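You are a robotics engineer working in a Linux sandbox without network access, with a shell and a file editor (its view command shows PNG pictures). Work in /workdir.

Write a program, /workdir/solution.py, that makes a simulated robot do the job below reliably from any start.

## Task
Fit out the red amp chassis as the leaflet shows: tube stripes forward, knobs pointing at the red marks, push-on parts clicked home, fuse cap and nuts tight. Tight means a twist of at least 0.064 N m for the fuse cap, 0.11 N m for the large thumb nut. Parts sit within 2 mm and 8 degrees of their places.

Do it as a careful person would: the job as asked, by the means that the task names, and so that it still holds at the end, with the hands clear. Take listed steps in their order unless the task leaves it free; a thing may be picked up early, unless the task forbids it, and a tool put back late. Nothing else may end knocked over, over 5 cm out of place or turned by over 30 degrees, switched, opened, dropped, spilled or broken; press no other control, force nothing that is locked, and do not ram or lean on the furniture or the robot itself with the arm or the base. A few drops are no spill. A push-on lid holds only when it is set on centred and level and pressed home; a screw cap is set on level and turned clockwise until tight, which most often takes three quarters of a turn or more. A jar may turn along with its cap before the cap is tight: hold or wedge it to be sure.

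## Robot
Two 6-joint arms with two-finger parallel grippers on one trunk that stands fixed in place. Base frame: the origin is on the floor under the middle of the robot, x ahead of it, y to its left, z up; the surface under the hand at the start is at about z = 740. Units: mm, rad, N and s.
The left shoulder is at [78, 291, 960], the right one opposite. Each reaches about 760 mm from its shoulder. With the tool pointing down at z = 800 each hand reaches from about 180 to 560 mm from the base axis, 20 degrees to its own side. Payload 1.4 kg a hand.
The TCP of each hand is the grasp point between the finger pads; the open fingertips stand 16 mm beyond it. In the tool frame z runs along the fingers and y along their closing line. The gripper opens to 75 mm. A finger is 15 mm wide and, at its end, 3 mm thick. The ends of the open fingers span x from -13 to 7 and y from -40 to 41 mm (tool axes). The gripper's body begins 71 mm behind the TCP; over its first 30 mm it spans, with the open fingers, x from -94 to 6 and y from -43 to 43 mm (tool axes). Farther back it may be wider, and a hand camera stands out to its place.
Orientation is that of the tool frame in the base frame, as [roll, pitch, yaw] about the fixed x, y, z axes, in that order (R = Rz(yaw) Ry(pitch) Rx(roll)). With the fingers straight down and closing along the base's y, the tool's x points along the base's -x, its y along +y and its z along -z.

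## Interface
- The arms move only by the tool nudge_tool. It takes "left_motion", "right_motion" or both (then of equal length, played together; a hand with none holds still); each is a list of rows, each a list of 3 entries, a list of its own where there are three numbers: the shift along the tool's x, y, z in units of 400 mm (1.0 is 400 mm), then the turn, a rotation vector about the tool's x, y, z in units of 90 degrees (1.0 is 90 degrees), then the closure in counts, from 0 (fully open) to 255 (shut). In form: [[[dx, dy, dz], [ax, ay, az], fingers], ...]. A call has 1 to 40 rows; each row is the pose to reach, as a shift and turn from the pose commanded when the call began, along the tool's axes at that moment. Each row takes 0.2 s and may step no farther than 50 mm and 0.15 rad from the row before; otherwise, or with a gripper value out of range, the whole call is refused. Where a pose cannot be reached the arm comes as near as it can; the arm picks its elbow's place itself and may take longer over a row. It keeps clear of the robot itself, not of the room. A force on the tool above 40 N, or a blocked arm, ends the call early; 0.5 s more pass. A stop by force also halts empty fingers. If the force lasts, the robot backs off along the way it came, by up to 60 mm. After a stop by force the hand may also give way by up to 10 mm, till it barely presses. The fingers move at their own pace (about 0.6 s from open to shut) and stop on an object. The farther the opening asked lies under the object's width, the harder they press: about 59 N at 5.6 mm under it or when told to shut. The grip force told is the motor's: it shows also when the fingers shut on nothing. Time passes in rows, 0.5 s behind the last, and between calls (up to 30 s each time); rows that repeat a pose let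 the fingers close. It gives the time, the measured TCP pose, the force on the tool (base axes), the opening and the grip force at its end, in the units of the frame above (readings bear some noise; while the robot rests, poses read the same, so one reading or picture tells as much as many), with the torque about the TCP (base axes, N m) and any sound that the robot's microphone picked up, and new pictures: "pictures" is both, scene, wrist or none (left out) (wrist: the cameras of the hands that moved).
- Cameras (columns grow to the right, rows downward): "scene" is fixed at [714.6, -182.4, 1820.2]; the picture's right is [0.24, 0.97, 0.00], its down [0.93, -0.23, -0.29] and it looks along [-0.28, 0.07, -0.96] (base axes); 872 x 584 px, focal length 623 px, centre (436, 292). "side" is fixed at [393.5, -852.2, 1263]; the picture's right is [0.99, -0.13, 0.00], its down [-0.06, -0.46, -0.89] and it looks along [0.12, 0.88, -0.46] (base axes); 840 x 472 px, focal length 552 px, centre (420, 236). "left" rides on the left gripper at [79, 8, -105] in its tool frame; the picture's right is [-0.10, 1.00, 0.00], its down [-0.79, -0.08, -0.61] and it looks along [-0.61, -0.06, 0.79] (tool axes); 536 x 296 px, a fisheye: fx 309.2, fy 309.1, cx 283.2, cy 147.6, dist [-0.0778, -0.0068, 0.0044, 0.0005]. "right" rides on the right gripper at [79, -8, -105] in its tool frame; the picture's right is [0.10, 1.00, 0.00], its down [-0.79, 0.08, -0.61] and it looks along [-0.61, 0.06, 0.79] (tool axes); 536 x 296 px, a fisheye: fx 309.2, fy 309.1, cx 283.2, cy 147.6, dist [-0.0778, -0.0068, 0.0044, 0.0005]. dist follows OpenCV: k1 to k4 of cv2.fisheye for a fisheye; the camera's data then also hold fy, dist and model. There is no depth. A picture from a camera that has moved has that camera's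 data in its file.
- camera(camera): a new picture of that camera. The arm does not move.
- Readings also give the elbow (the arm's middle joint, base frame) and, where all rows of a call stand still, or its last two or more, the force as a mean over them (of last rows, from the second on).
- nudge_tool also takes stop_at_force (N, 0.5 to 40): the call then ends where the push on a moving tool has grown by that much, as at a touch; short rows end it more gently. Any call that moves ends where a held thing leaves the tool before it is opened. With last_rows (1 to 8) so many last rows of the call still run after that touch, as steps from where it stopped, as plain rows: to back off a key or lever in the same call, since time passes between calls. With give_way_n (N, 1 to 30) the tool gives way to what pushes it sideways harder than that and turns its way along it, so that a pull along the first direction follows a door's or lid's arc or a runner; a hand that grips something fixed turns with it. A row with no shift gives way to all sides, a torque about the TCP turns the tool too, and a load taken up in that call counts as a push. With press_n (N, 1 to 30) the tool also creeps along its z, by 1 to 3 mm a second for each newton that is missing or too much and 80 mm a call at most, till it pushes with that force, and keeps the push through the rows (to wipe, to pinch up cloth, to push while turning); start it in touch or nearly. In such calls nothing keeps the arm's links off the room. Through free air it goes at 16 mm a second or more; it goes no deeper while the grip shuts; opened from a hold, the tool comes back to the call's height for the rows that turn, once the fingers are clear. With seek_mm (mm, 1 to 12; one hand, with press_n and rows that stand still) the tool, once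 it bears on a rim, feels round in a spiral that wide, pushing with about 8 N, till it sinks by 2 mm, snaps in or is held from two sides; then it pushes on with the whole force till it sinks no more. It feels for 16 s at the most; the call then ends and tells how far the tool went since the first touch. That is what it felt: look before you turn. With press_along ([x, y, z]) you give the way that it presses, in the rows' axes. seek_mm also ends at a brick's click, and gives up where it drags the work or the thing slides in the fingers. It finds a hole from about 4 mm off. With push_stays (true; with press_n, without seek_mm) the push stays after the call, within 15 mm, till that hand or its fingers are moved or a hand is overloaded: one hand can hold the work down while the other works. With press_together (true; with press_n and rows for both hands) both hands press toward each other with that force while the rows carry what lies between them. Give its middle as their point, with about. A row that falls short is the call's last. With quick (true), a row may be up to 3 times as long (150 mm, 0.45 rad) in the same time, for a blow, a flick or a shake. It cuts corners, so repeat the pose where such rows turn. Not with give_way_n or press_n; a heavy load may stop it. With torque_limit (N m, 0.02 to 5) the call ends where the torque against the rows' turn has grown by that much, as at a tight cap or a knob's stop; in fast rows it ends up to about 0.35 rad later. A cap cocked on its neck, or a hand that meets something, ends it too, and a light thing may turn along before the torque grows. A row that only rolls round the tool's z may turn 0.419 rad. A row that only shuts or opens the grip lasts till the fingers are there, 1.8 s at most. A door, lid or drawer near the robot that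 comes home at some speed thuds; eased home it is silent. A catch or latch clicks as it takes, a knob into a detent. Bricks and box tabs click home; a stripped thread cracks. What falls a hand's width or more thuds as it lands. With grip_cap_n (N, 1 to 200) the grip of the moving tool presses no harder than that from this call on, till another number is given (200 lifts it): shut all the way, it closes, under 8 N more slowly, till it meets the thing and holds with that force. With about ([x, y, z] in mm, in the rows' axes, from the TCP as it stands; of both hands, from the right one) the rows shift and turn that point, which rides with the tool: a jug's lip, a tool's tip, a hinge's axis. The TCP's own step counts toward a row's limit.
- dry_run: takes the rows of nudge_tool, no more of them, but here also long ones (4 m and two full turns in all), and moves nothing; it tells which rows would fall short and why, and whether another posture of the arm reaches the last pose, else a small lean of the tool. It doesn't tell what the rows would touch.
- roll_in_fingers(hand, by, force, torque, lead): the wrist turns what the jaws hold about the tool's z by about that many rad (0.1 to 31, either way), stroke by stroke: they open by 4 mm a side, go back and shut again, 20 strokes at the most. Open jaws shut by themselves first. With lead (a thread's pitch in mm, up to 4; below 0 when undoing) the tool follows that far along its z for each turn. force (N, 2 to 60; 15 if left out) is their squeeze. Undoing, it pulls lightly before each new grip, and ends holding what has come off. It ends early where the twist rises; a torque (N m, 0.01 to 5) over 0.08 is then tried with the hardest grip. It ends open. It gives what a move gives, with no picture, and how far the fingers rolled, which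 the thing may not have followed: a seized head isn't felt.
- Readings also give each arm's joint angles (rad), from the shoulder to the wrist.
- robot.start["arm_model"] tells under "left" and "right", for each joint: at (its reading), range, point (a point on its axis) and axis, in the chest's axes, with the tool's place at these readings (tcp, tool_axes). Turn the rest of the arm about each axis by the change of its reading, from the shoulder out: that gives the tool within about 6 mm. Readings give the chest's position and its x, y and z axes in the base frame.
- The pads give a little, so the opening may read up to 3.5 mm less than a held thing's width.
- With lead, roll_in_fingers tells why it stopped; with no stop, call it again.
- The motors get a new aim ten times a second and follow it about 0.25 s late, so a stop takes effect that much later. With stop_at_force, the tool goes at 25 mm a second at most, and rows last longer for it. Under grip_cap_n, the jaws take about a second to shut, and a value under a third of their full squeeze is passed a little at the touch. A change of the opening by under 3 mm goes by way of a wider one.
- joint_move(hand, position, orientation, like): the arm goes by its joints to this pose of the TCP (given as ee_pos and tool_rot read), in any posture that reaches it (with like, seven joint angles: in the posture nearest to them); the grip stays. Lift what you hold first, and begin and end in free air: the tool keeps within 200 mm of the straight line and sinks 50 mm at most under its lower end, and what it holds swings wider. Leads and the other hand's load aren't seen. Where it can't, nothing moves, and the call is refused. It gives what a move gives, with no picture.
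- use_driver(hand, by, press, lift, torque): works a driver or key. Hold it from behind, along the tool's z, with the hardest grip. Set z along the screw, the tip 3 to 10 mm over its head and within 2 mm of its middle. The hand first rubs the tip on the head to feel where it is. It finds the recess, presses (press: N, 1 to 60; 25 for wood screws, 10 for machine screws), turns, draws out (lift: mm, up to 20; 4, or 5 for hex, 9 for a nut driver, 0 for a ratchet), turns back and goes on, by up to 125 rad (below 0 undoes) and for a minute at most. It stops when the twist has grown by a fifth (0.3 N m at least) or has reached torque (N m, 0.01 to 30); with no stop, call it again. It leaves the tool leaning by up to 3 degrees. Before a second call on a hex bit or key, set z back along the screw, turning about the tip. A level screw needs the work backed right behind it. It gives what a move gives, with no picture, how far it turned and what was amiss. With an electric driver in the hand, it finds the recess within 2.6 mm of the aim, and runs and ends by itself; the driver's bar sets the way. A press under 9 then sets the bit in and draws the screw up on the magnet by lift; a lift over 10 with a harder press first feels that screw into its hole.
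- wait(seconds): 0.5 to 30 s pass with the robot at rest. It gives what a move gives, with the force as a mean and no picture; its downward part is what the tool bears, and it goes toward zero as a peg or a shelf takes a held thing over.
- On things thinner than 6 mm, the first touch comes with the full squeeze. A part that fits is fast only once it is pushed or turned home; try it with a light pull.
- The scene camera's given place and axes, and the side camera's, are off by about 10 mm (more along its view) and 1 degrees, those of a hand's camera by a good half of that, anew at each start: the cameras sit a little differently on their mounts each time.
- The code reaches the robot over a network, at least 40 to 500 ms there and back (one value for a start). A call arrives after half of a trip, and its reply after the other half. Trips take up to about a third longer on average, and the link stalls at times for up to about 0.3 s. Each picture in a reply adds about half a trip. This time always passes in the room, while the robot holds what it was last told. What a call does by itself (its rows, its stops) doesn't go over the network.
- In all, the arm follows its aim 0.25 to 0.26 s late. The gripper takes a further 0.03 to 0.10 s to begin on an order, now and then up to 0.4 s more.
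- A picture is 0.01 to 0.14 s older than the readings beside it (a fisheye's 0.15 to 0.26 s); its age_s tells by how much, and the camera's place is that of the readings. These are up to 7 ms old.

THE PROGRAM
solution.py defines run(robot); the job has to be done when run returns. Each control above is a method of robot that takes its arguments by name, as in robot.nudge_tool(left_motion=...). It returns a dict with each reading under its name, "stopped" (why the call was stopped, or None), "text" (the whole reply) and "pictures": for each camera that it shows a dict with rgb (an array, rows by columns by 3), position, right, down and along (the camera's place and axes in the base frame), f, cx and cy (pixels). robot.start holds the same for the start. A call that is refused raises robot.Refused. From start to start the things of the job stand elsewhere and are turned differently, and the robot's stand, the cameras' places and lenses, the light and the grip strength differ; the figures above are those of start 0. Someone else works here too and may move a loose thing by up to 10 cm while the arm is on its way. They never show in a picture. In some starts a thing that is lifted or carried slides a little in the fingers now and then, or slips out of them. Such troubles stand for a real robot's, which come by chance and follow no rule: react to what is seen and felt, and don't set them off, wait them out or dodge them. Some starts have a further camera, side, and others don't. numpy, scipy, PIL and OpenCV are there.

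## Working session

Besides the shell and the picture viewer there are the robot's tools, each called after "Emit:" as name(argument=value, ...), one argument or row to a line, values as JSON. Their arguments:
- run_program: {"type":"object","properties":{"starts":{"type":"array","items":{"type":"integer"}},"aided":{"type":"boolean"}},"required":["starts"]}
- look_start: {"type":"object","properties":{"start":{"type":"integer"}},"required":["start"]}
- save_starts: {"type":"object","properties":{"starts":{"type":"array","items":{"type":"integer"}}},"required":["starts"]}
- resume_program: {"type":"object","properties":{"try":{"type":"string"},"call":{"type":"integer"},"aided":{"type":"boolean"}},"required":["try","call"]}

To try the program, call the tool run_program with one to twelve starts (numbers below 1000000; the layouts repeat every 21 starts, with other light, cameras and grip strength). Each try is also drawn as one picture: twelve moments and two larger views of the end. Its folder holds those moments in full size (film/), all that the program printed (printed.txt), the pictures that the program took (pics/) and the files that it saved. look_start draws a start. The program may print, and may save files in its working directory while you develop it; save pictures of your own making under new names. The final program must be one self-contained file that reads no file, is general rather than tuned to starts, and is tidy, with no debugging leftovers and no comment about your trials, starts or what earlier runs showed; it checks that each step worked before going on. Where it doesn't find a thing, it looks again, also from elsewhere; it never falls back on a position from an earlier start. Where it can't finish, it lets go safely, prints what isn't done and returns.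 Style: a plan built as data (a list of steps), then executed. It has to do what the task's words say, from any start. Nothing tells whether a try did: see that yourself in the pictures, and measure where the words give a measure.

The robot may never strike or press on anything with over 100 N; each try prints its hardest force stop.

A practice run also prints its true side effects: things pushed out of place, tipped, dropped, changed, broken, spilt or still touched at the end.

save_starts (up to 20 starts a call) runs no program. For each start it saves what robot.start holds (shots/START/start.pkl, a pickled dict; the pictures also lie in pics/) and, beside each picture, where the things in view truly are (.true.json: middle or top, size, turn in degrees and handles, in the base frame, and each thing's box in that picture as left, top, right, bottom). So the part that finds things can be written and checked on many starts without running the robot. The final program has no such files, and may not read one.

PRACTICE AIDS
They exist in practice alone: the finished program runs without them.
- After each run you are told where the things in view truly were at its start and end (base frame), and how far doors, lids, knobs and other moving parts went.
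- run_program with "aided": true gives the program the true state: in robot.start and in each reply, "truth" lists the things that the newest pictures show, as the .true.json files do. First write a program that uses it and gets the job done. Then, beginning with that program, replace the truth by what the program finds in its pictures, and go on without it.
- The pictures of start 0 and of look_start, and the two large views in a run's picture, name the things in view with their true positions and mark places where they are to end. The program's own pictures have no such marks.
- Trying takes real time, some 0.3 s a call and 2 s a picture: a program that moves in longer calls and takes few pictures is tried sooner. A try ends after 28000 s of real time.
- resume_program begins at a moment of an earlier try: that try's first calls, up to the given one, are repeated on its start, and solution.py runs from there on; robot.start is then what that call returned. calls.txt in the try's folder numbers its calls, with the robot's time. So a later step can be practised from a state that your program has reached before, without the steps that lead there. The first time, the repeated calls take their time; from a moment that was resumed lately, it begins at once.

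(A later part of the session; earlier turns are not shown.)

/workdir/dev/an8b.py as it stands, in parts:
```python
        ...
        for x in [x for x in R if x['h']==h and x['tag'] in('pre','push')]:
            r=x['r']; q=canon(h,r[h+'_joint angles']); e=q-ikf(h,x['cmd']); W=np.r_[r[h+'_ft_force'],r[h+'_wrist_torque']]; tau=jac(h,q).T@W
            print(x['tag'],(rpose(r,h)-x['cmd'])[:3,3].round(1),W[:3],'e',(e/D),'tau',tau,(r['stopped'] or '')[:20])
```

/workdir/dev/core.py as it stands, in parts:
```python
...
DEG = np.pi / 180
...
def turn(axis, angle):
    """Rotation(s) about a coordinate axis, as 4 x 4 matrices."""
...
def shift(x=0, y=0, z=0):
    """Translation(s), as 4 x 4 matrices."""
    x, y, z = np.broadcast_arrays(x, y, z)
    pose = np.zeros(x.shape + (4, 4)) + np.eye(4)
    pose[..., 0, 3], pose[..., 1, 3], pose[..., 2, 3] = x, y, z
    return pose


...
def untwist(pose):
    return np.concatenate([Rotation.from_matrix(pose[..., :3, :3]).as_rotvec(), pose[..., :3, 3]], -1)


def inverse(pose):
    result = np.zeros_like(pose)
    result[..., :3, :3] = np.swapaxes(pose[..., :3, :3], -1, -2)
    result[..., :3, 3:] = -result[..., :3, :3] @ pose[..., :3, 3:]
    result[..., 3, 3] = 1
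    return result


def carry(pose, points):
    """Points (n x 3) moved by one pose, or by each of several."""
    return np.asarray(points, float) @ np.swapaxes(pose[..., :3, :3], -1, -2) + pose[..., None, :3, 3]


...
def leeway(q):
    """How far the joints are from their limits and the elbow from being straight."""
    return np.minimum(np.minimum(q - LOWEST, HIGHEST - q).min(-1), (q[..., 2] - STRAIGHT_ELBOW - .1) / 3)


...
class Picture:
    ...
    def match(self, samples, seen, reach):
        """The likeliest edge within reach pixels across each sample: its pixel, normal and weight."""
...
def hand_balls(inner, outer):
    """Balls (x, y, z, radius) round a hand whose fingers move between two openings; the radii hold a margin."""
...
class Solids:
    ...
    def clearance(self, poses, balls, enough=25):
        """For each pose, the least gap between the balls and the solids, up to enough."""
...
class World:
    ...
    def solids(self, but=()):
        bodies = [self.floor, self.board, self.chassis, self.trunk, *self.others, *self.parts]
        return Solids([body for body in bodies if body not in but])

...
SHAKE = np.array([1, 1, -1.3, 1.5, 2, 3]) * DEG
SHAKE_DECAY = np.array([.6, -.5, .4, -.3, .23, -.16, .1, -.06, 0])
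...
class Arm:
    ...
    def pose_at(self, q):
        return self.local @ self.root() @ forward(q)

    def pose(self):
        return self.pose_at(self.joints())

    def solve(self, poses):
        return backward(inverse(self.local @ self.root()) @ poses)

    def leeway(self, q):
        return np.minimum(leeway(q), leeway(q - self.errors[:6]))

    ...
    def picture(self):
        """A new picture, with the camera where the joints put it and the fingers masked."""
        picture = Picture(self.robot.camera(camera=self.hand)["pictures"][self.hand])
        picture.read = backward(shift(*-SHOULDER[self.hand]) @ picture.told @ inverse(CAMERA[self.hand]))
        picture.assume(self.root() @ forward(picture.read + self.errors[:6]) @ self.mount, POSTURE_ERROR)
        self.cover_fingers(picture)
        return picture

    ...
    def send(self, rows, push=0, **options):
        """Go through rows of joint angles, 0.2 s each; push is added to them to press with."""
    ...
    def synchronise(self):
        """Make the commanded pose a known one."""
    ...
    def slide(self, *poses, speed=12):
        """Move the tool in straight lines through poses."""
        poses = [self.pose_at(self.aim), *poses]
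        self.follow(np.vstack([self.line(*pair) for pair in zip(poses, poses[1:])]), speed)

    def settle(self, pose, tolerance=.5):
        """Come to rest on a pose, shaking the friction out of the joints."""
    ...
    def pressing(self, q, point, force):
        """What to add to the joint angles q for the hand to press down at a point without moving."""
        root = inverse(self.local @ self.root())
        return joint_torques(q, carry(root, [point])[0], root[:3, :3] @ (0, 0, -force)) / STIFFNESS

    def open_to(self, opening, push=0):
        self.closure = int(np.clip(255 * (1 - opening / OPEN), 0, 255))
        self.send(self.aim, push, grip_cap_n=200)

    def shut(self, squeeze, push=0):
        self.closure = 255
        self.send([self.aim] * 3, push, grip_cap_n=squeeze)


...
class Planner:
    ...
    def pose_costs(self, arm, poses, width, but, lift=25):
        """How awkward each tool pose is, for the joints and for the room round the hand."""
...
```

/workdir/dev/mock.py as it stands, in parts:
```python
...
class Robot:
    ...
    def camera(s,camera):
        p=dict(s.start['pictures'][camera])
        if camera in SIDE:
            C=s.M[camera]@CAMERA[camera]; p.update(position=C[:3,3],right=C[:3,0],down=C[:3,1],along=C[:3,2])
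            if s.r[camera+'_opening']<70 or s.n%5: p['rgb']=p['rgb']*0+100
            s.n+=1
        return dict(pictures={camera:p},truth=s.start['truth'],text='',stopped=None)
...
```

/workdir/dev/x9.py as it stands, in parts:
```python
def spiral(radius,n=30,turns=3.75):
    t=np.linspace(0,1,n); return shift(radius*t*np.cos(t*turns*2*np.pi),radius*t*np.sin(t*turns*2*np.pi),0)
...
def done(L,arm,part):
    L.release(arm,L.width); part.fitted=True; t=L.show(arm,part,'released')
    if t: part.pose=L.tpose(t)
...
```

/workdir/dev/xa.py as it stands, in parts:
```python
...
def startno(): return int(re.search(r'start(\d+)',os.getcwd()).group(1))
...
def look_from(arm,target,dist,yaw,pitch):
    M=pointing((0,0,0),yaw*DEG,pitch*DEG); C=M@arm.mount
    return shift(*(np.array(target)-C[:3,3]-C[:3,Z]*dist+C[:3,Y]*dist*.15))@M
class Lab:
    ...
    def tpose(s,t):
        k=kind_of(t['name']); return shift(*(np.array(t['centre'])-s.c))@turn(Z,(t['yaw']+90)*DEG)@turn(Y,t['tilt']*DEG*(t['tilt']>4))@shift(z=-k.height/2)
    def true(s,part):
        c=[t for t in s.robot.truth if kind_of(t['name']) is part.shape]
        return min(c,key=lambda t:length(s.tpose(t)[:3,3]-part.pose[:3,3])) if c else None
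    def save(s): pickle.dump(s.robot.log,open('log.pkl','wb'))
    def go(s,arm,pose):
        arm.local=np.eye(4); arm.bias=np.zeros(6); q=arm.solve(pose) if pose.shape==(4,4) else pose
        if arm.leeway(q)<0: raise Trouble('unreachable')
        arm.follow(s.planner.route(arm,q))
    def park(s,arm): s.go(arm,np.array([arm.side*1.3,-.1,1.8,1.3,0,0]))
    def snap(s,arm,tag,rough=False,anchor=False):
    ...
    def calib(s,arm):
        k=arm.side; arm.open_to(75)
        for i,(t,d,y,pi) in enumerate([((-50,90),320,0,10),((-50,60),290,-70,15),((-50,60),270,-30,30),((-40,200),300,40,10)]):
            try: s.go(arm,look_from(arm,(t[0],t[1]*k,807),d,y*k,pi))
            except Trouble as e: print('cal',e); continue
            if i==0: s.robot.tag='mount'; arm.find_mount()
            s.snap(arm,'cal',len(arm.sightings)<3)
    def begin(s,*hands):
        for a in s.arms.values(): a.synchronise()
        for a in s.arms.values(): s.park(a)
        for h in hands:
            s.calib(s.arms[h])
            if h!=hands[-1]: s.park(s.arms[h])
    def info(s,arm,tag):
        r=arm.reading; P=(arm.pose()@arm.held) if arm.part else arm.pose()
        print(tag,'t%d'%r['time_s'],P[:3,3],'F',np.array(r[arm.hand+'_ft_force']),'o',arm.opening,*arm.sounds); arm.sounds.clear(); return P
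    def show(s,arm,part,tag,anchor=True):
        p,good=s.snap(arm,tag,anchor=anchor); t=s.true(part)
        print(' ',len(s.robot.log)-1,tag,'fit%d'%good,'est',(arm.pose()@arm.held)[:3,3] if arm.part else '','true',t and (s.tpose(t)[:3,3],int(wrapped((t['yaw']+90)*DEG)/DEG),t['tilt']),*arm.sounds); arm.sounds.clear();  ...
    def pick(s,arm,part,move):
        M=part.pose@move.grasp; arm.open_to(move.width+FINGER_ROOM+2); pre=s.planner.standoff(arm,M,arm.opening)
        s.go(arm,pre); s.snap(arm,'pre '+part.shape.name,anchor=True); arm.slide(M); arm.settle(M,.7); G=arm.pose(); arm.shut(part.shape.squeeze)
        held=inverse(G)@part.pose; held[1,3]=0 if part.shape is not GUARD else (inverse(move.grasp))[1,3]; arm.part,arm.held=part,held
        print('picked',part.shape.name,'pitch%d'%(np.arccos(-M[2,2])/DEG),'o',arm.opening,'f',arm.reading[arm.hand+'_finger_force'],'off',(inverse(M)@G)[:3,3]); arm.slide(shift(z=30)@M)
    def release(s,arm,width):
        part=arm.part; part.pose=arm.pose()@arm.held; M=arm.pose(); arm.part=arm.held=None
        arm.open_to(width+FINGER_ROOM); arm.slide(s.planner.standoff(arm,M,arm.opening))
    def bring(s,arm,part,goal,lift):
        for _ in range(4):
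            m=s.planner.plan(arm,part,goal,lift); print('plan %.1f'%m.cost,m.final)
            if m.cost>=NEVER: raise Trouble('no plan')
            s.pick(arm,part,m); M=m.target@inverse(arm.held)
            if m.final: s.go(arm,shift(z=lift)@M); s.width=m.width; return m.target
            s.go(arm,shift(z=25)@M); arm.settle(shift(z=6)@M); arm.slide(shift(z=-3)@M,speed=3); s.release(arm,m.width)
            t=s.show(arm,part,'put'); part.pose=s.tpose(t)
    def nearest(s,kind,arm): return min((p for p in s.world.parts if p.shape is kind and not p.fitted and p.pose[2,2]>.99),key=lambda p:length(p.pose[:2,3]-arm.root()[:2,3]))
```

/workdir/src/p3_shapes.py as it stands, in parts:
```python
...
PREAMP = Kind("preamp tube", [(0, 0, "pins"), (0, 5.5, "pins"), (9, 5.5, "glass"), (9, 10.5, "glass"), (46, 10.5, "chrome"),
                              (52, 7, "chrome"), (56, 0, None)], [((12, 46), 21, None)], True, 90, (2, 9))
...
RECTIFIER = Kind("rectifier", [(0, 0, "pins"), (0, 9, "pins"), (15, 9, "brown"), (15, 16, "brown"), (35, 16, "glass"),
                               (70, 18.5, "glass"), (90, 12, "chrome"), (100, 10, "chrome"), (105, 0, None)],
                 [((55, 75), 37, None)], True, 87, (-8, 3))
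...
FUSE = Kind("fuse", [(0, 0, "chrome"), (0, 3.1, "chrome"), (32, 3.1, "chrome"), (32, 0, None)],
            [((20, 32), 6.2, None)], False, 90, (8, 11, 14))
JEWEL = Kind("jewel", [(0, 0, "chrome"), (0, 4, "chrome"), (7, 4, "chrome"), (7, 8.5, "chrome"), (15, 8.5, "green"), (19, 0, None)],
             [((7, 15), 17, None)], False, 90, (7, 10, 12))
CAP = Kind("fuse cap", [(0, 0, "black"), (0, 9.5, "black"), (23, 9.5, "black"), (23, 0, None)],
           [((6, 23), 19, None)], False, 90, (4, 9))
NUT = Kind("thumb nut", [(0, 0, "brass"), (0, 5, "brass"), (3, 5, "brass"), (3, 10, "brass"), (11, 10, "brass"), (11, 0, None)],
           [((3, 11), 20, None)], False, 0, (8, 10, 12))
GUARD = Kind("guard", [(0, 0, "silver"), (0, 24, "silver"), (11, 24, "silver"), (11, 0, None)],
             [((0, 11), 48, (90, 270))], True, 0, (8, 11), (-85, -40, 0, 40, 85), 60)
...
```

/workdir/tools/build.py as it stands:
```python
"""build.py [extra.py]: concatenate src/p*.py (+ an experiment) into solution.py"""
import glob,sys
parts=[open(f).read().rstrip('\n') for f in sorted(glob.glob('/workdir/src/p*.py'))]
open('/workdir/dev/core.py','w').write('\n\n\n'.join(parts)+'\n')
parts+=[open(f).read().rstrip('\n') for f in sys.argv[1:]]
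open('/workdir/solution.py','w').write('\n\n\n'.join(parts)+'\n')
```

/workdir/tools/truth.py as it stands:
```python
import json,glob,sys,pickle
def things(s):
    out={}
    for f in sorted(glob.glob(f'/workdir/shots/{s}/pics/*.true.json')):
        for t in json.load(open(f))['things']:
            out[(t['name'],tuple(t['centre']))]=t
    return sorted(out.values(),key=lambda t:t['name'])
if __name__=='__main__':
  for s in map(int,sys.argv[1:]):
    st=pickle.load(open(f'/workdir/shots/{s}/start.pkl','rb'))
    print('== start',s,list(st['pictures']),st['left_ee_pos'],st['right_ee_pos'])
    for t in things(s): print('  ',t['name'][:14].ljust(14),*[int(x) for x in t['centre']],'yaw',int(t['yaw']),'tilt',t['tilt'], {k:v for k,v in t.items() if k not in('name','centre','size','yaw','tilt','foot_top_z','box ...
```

View /workdir/v/a.png

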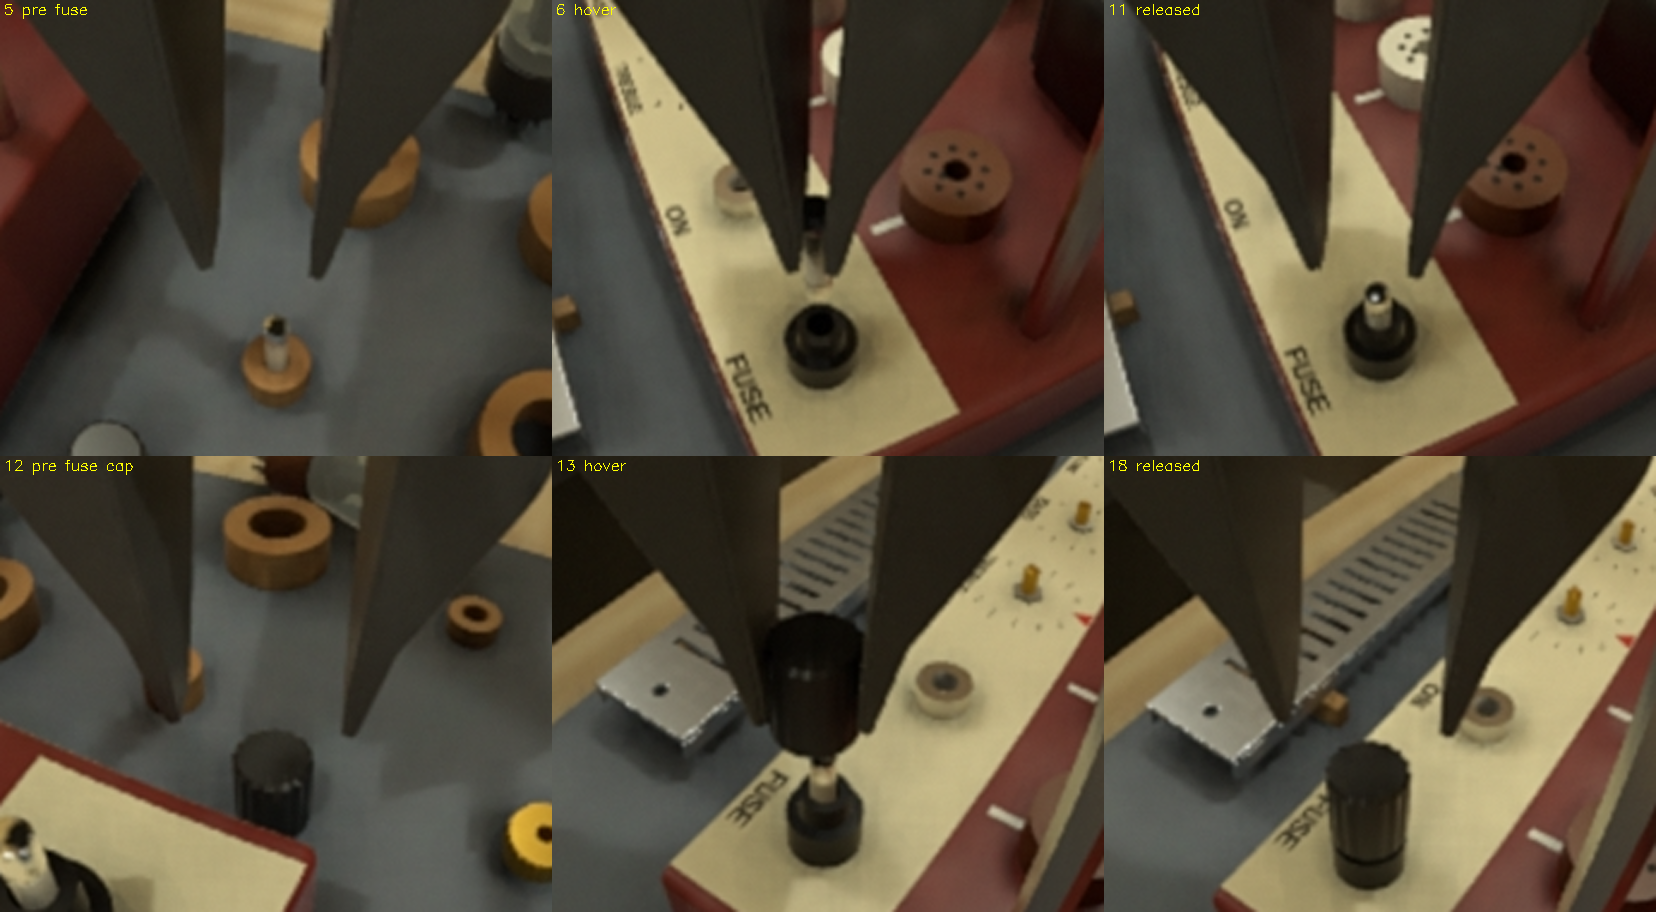

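```bash
cd /workdir; python3 - <<'E'
import re
s=open('src/p3_shapes.py').read()
s=s.replace('''[((3, 11), 20, None)], False, 0, (8, 10, 12))''','''[((3, 11), 20, None)], False, 0, (10, 11, 12))''')
open('src/p3_shapes.py','w').write(s)
E
cat > dev/x10.py <<'E'
def seat(L,arm,part,goal,top,lift=None):
    lift=lift or top+14; goal=L.bring(arm,part,goal,lift); H=goal@inverse(arm.held); up=lambda z: shift(z=z)@H
    arm.settle(up(lift)); L.snap(arm,'hover',anchor=True); arm.settle(up(top+3)); arm.slide(up(top-4),speed=3)
    arm.send(arm.solve(np.concatenate([spiral(5),[np.eye(4)]])@up(top-4))); arm.slide(up(min(-2,top-4)),speed=3); return goal
def done(L,arm,part):
    L.release(arm,L.width); part.fitted=True; t=L.show(arm,part,'released')
    if t: part.pose=L.tpose(t)
def span(L,arm,part,goal):
    A=np.arange(-12,13)*15*DEG; c=L.planner.pose_costs(arm,goal@turn(Z,A)@inverse(arm.held),L.width,[part],5)<5.5
    lo=hi=12
    while lo>0 and c[lo-1]: lo-=1
    while hi<24 and c[hi+1]: hi+=1
    return A[lo],A[hi]
def tstate(L,arm,part,tag):
    L.robot.tag=tag; arm.picture(); t=L.true(part); r=arm.reading
    lag=untwist(inverse(arm.pose())@arm.pose_at(arm.aim))[2]/DEG
    print(tag,'z%.1f'%(arm.pose()@arm.held)[2,3],'true',t and (t['centre'][2],int(t['yaw']),t['tilt']),'lag%.1f'%lag,'T%.2f'%r[arm.hand+'_wrist_torque'][2],'f%.0f'%r[arm.hand+'_finger_force'],*arm.sounds); arm.sounds.clear()
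def strokes(L,arm,part,goal,grips):
    lo,hi=span(L,arm,part,goal); print('span',int(lo/DEG),int(hi/DEG)); lo=max(lo,min(hi-120*DEG,-15*DEG)); hi=min(hi,lo+120*DEG); now=0
    for g in grips:
        z=(arm.pose()@arm.held)[2,3]-goal[2,3]; P=lambda a,dz: arm.solve(goal@shift(z=z+dz)@turn(Z,a)@inverse(arm.held))
        if now: 
            arm.open_to(L.width+8); arm.send(P(np.linspace(now,hi,int((hi-now)/.13)+2),0)); arm.send(P(hi,0)+SHAKE_DECAY[:,None]*SHAKE*.7); now=hi
            z=(arm.pose()@arm.held)[2,3]-goal[2,3]
        arm.shut(g); A=np.linspace(now,lo,int((now-lo)/.12)+2); Q=P(A,-.5); arm.send(Q,np.array([arm.pressing(q,goal[:3,3],3) for q in Q])); now=lo; tstate(L,arm,part,' g%d'%g)
def rolled(L,arm,part,goal,torques):
    lo,hi=span(L,arm,part,goal); print('span',int(lo/DEG),int(hi/DEG)); mid=(lo+hi)/2; M=arm.pose()
    Q=arm.solve(goal@shift(z=(M@arm.held)[2,3]-goal[2,3])@turn(Z,np.linspace(0,-20*DEG,4))@inverse(arm.held)); arm.send(Q,arm.pressing(Q[-1],goal[:3,3],3)); tstate(L,arm,part,' pre')
    for T in torques:
        r=L.robot.roll_in_fingers(hand=arm.hand,by=6,force=15,torque=T,lead=1); arm.reading=r
        print([l for l in r['text'].split('\n') if not re.match('left|right|chest|time',l)]); tstate(L,arm,part,' roll %g'%T)
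    arm.synchronise()
def tour(L):
    w=L.world
    for a in L.arms.values(): a.synchronise()
    for a in L.arms.values(): L.park(a)
    L.robot.tag='scene'; L.robot.camera(camera='scene'); L.robot.log[-1].update(c=L.c)
    rng=np.random.default_rng(startno())
    for h,arm in L.arms.items():
        L.calib(arm); k=arm.side
        for t,d,y,pi in [((-130,200),290,0,-10),((-130,350),290,30,-10),((40,240),290,-20,0),((40,390),290,10,0)]:
            try: L.go(arm,look_from(arm,(t[0],t[1]*k,760),d,y*k,pi)); L.snap(arm,'survey')
            except Trouble as e: print('survey',t,e)
        for part in [p for p in w.parts if p.pose[1,3]*k>0]:
            c=carry(part.pose,[(0,0,part.shape.height/2)])[0]; n=0
            for _ in range(60):
                M=look_from(arm,c,rng.uniform(150,200),rng.uniform(-110,110),rng.uniform(-15,35))
                if arm.leeway(arm.solve(M))<.05 or w.solids().clearance(M[None],hand_balls(75,75))[0]<20: continue
                try: L.go(arm,M)
                except Trouble as e: continue
                L.snap(arm,'look '+part.shape.name); n+=1
                if n==2: break
        L.park(arm)
def run(robot):
    L=Lab(robot); n=startno()//21; at=lambda x,y,z: L.world.chassis.pose@shift(x,y,z)
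    arm=L.arms['left' if n==8 else 'right']
    try:
        if n in(1,10,11): return tour(L)
        L.begin(arm.hand)
        if n in(2,3):
            part=L.nearest(FUSE,arm); seat(L,arm,part,at(-68,-136,805),19); done(L,arm,part)
            part=L.nearest(CAP,arm); goal=seat(L,arm,part,at(-68,-136,819),18); tstate(L,arm,part,'on')
            strokes(L,arm,part,goal,[10]*9+[15,20,30,45,60]) if n==2 else rolled(L,arm,part,goal,[.075,.075,.1,.15,.3])
            done(L,arm,part)
        if n in(4,5):
            part=L.nearest(GUARD,arm); seat(L,arm,part,at(-10,-52.5,914.5),9.5); done(L,arm,part)
            part=L.nearest(NUT,arm); goal=seat(L,arm,part,at(-10,-153,927),6); tstate(L,arm,part,'on')
            strokes(L,arm,part,goal,[10]*12+[15,20,30,45,60]) if n==4 else rolled(L,arm,part,goal,[.075,.075,.13,.2,.4])
            done(L,arm,part)
        if n==6:
            part=L.nearest(JEWEL,arm); goal=seat(L,arm,part,at(-68,-76,810),6); tstate(L,arm,part,'on'); M=goal@inverse(arm.held); done(L,arm,part)
            arm.shut(20); M=shift(z=827.5+16-M[2,3])@M; arm.slide(shift(z=15)@M); arm.settle(shift(z=4)@M); arm.slide(shift(z=-1)@M,speed=2)
            for F in (2,4,8,12,16,22):
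                arm.send([arm.aim]*2,arm.pressing(arm.aim,goal[:3,3],F)); L.info(arm,' F%d'%F)
            arm.slide(shift(z=30)@M); arm.open_to(40); L.show(arm,part,'after')
        if n==7:
            part=min((p for p in L.world.parts if p.shape is RECTIFIER),key=id); goal=seat(L,arm,part,at(-10,-103,806.5),15.5); L.show(arm,part,'in',False)
            for F in (4,8,12):
                arm.send([arm.aim]*2,arm.pressing(arm.aim,goal[:3,3],F)); L.info(arm,' F%d'%F)
            arm.send([arm.solve(arm.pose())]*2); done(L,arm,part)
        if n==8:
            part=L.nearest(PREAMP,arm); goal=seat(L,arm,part,at(-10,138,810.5)@turn(Z,35*DEG),9); tstate(L,arm,part,'on')
            for a in (0,-8,-14,-18,-22,-26,-30,-35,-45,-55):
                q=arm.solve(goal@turn(Z,a*DEG)@inverse(arm.held)); arm.send([q]*3,arm.pressing(q,goal[:3,3],5)); tstate(L,arm,part,' a%d'%a)
            q=arm.solve(goal@turn(Z,-35*DEG)@inverse(arm.held))
            for F in (0,-3,-6,-10):
                arm.send([q]*3,arm.pressing(q,goal[:3,3],F)); tstate(L,arm,part,' F%d'%F)
            arm.send([q]*3,arm.pressing(q,goal[:3,3],5)); tstate(L,arm,part,' again'); done(L,arm,part)
    except Trouble as e: print('TROUBLE',e)
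    finally: L.save()
E
python3 tools/build.py dev/xa.py dev/x10.py; cd dev; export OPENBLAS_NUM_THREADS=1; for s in 30 48 69 90 111 132 153 174; do echo "== $s"; timeout 200 python3 mock.py $s 2>&1 | tail -n 4 | cut -c1-200; done
```

```text
== 30
survey (40, 240) unreachable
survey (40, 390) unreachable
TROUBLE the right fingers are not clear in the picture
== 48
  File "/workdir/solution.py", line 1079, in seat
    arm.send(arm.solve(np.concatenate([spiral(5),[np.eye(4)]])@up(top-4))); arm.slide(up(min(-2,top-4)),speed=3); return goal
                                       ^^^^^^
NameError: name 'spiral' is not defined
== 69
  File "/workdir/solution.py", line 1079, in seat
    arm.send(arm.solve(np.concatenate([spiral(5),[np.eye(4)]])@up(top-4))); arm.slide(up(min(-2,top-4)),speed=3); return goal
                                       ^^^^^^
NameError: name 'spiral' is not defined
== 90
  File "/workdir/solution.py", line 1079, in seat
    arm.send(arm.solve(np.concatenate([spiral(5),[np.eye(4)]])@up(top-4))); arm.slide(up(min(-2,top-4)),speed=3); return goal
                                       ^^^^^^
NameError: name 'spiral' is not defined
== 111
  File "/workdir/solution.py", line 1079, in seat
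    arm.send(arm.solve(np.concatenate([spiral(5),[np.eye(4)]])@up(top-4))); arm.slide(up(min(-2,top-4)),speed=3); return goal
                                       ^^^^^^
NameError: name 'spiral' is not defined
== 132
  File "/workdir/solution.py", line 1079, in seat
    arm.send(arm.solve(np.concatenate([spiral(5),[np.eye(4)]])@up(top-4))); arm.slide(up(min(-2,top-4)),speed=3); return goal
                                       ^^^^^^
NameError: name 'spiral' is not defined
== 153
plan 1000.0 True
TROUBLE no plan
== 174
  File "/workdir/solution.py", line 1079, in seat
    arm.send(arm.solve(np.concatenate([spiral(5),[np.eye(4)]])@up(top-4))); arm.slide(up(min(-2,top-4)),speed=3); return goal
                                       ^^^^^^
NameError: name 'spiral' is not defined
```

```bash
cd /workdir; cat >> dev/xa.py <<'E'
def spiral(radius,n=30,turns=3.75):
    t=np.linspace(0,1,n); return shift(radius*t*np.cos(t*turns*2*np.pi),radius*t*np.sin(t*turns*2*np.pi),0)
E
sed -i 's/((40,240),290,-20,0),((40,390),290,10,0)/((40,240),260,-20,18),((40,390),260,10,18)/; s/((-130,200),290,0,-10),((-130,350),290,30,-10)/((-130,200),260,0,-10),((-130,350),260,30,-10)/' dev/x10.py
sed -i "s/if s.r\[camera+'_opening'\]<70 or s.n%5: p\['rgb'\]=p\['rgb'\]\*0+100/if s.r[camera+'_opening']<70 or camera in s.seen: p['rgb']=p['rgb']*0+100\n            s.seen.add(camera)/; s/s.n=0$/s.n=0; s.seen=set()/" dev/mock.py
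python3 tools/build.py dev/xa.py dev/x10.py; cd dev; export OPENBLAS_NUM_THREADS=1; for s in 30 48 69 90 111 132 174; do echo "== $s"; timeout 200 python3 mock.py $s 2>&1 | grep -v "^ g\|^ a\|^ F" | tail -n 5 | cut -c1-200; done
```

```text
== 30
== 48
plan 1.8 True
picked fuse cap pitch0 o 0.0 f 0.0 off [ 0.  0. -0.]
on z817.0 true (760.0, -117, 0) lag0.0 T0.01 f0
span -29 45
  25 released fit0 est  true (array([ -69. , -208. ,  748.5]), -27, 0)
== 69
[]
 roll 0.15 z811.0 true (760.0, -117, 0) lag-0.0 T0.01 f0
[]
 roll 0.3 z811.0 true (760.0, -117, 0) lag-0.0 T0.01 f0
  17 released fit0 est  true (array([ -69. , -208. ,  748.5]), -27, 0)
== 90
plan 1.6 True
picked thumb nut pitch0 o 0.0 f 0.0 off [-0. -0. -0.]
on z925.0 true (754.0, 37, 0) lag0.0 T0.01 f0
span -180 14
  28 released fit0 est  true (array([-195. , -189. ,  748.5]), 127, 0)
== 111
[]
 roll 0.2 z916.9 true (754.0, 37, 0) lag-0.0 T0.01 f0
[]
 roll 0.4 z916.9 true (754.0, 37, 0) lag-0.0 T0.01 f0
  17 released fit0 est  true (array([-195. , -189. ,  748.5]), 127, 0)
== 132
plan 1.9 True
picked jewel pitch0 o 0.0 f 0.0 off [0. 0. 0.]
on z808.0 true (758.0, -54, 0) lag0.0 T0.01 f0
  8 released fit0 est  true (array([-173. , -295. ,  748.5]), 36, 0)
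  9 after fit0 est  true (array([-173. , -295. ,  748.5]), 36, 0)
== 174
plan 0.3 True
picked preamp tube pitch19 o 0.0 f 0.0 off [ 0.  0. -0.]
on z808.5 true (777.0, 10, 0) lag0.0 T0.01 f0
  23 released fit0 est  true (array([ 25., 273., 749.]), 99, 0)
```

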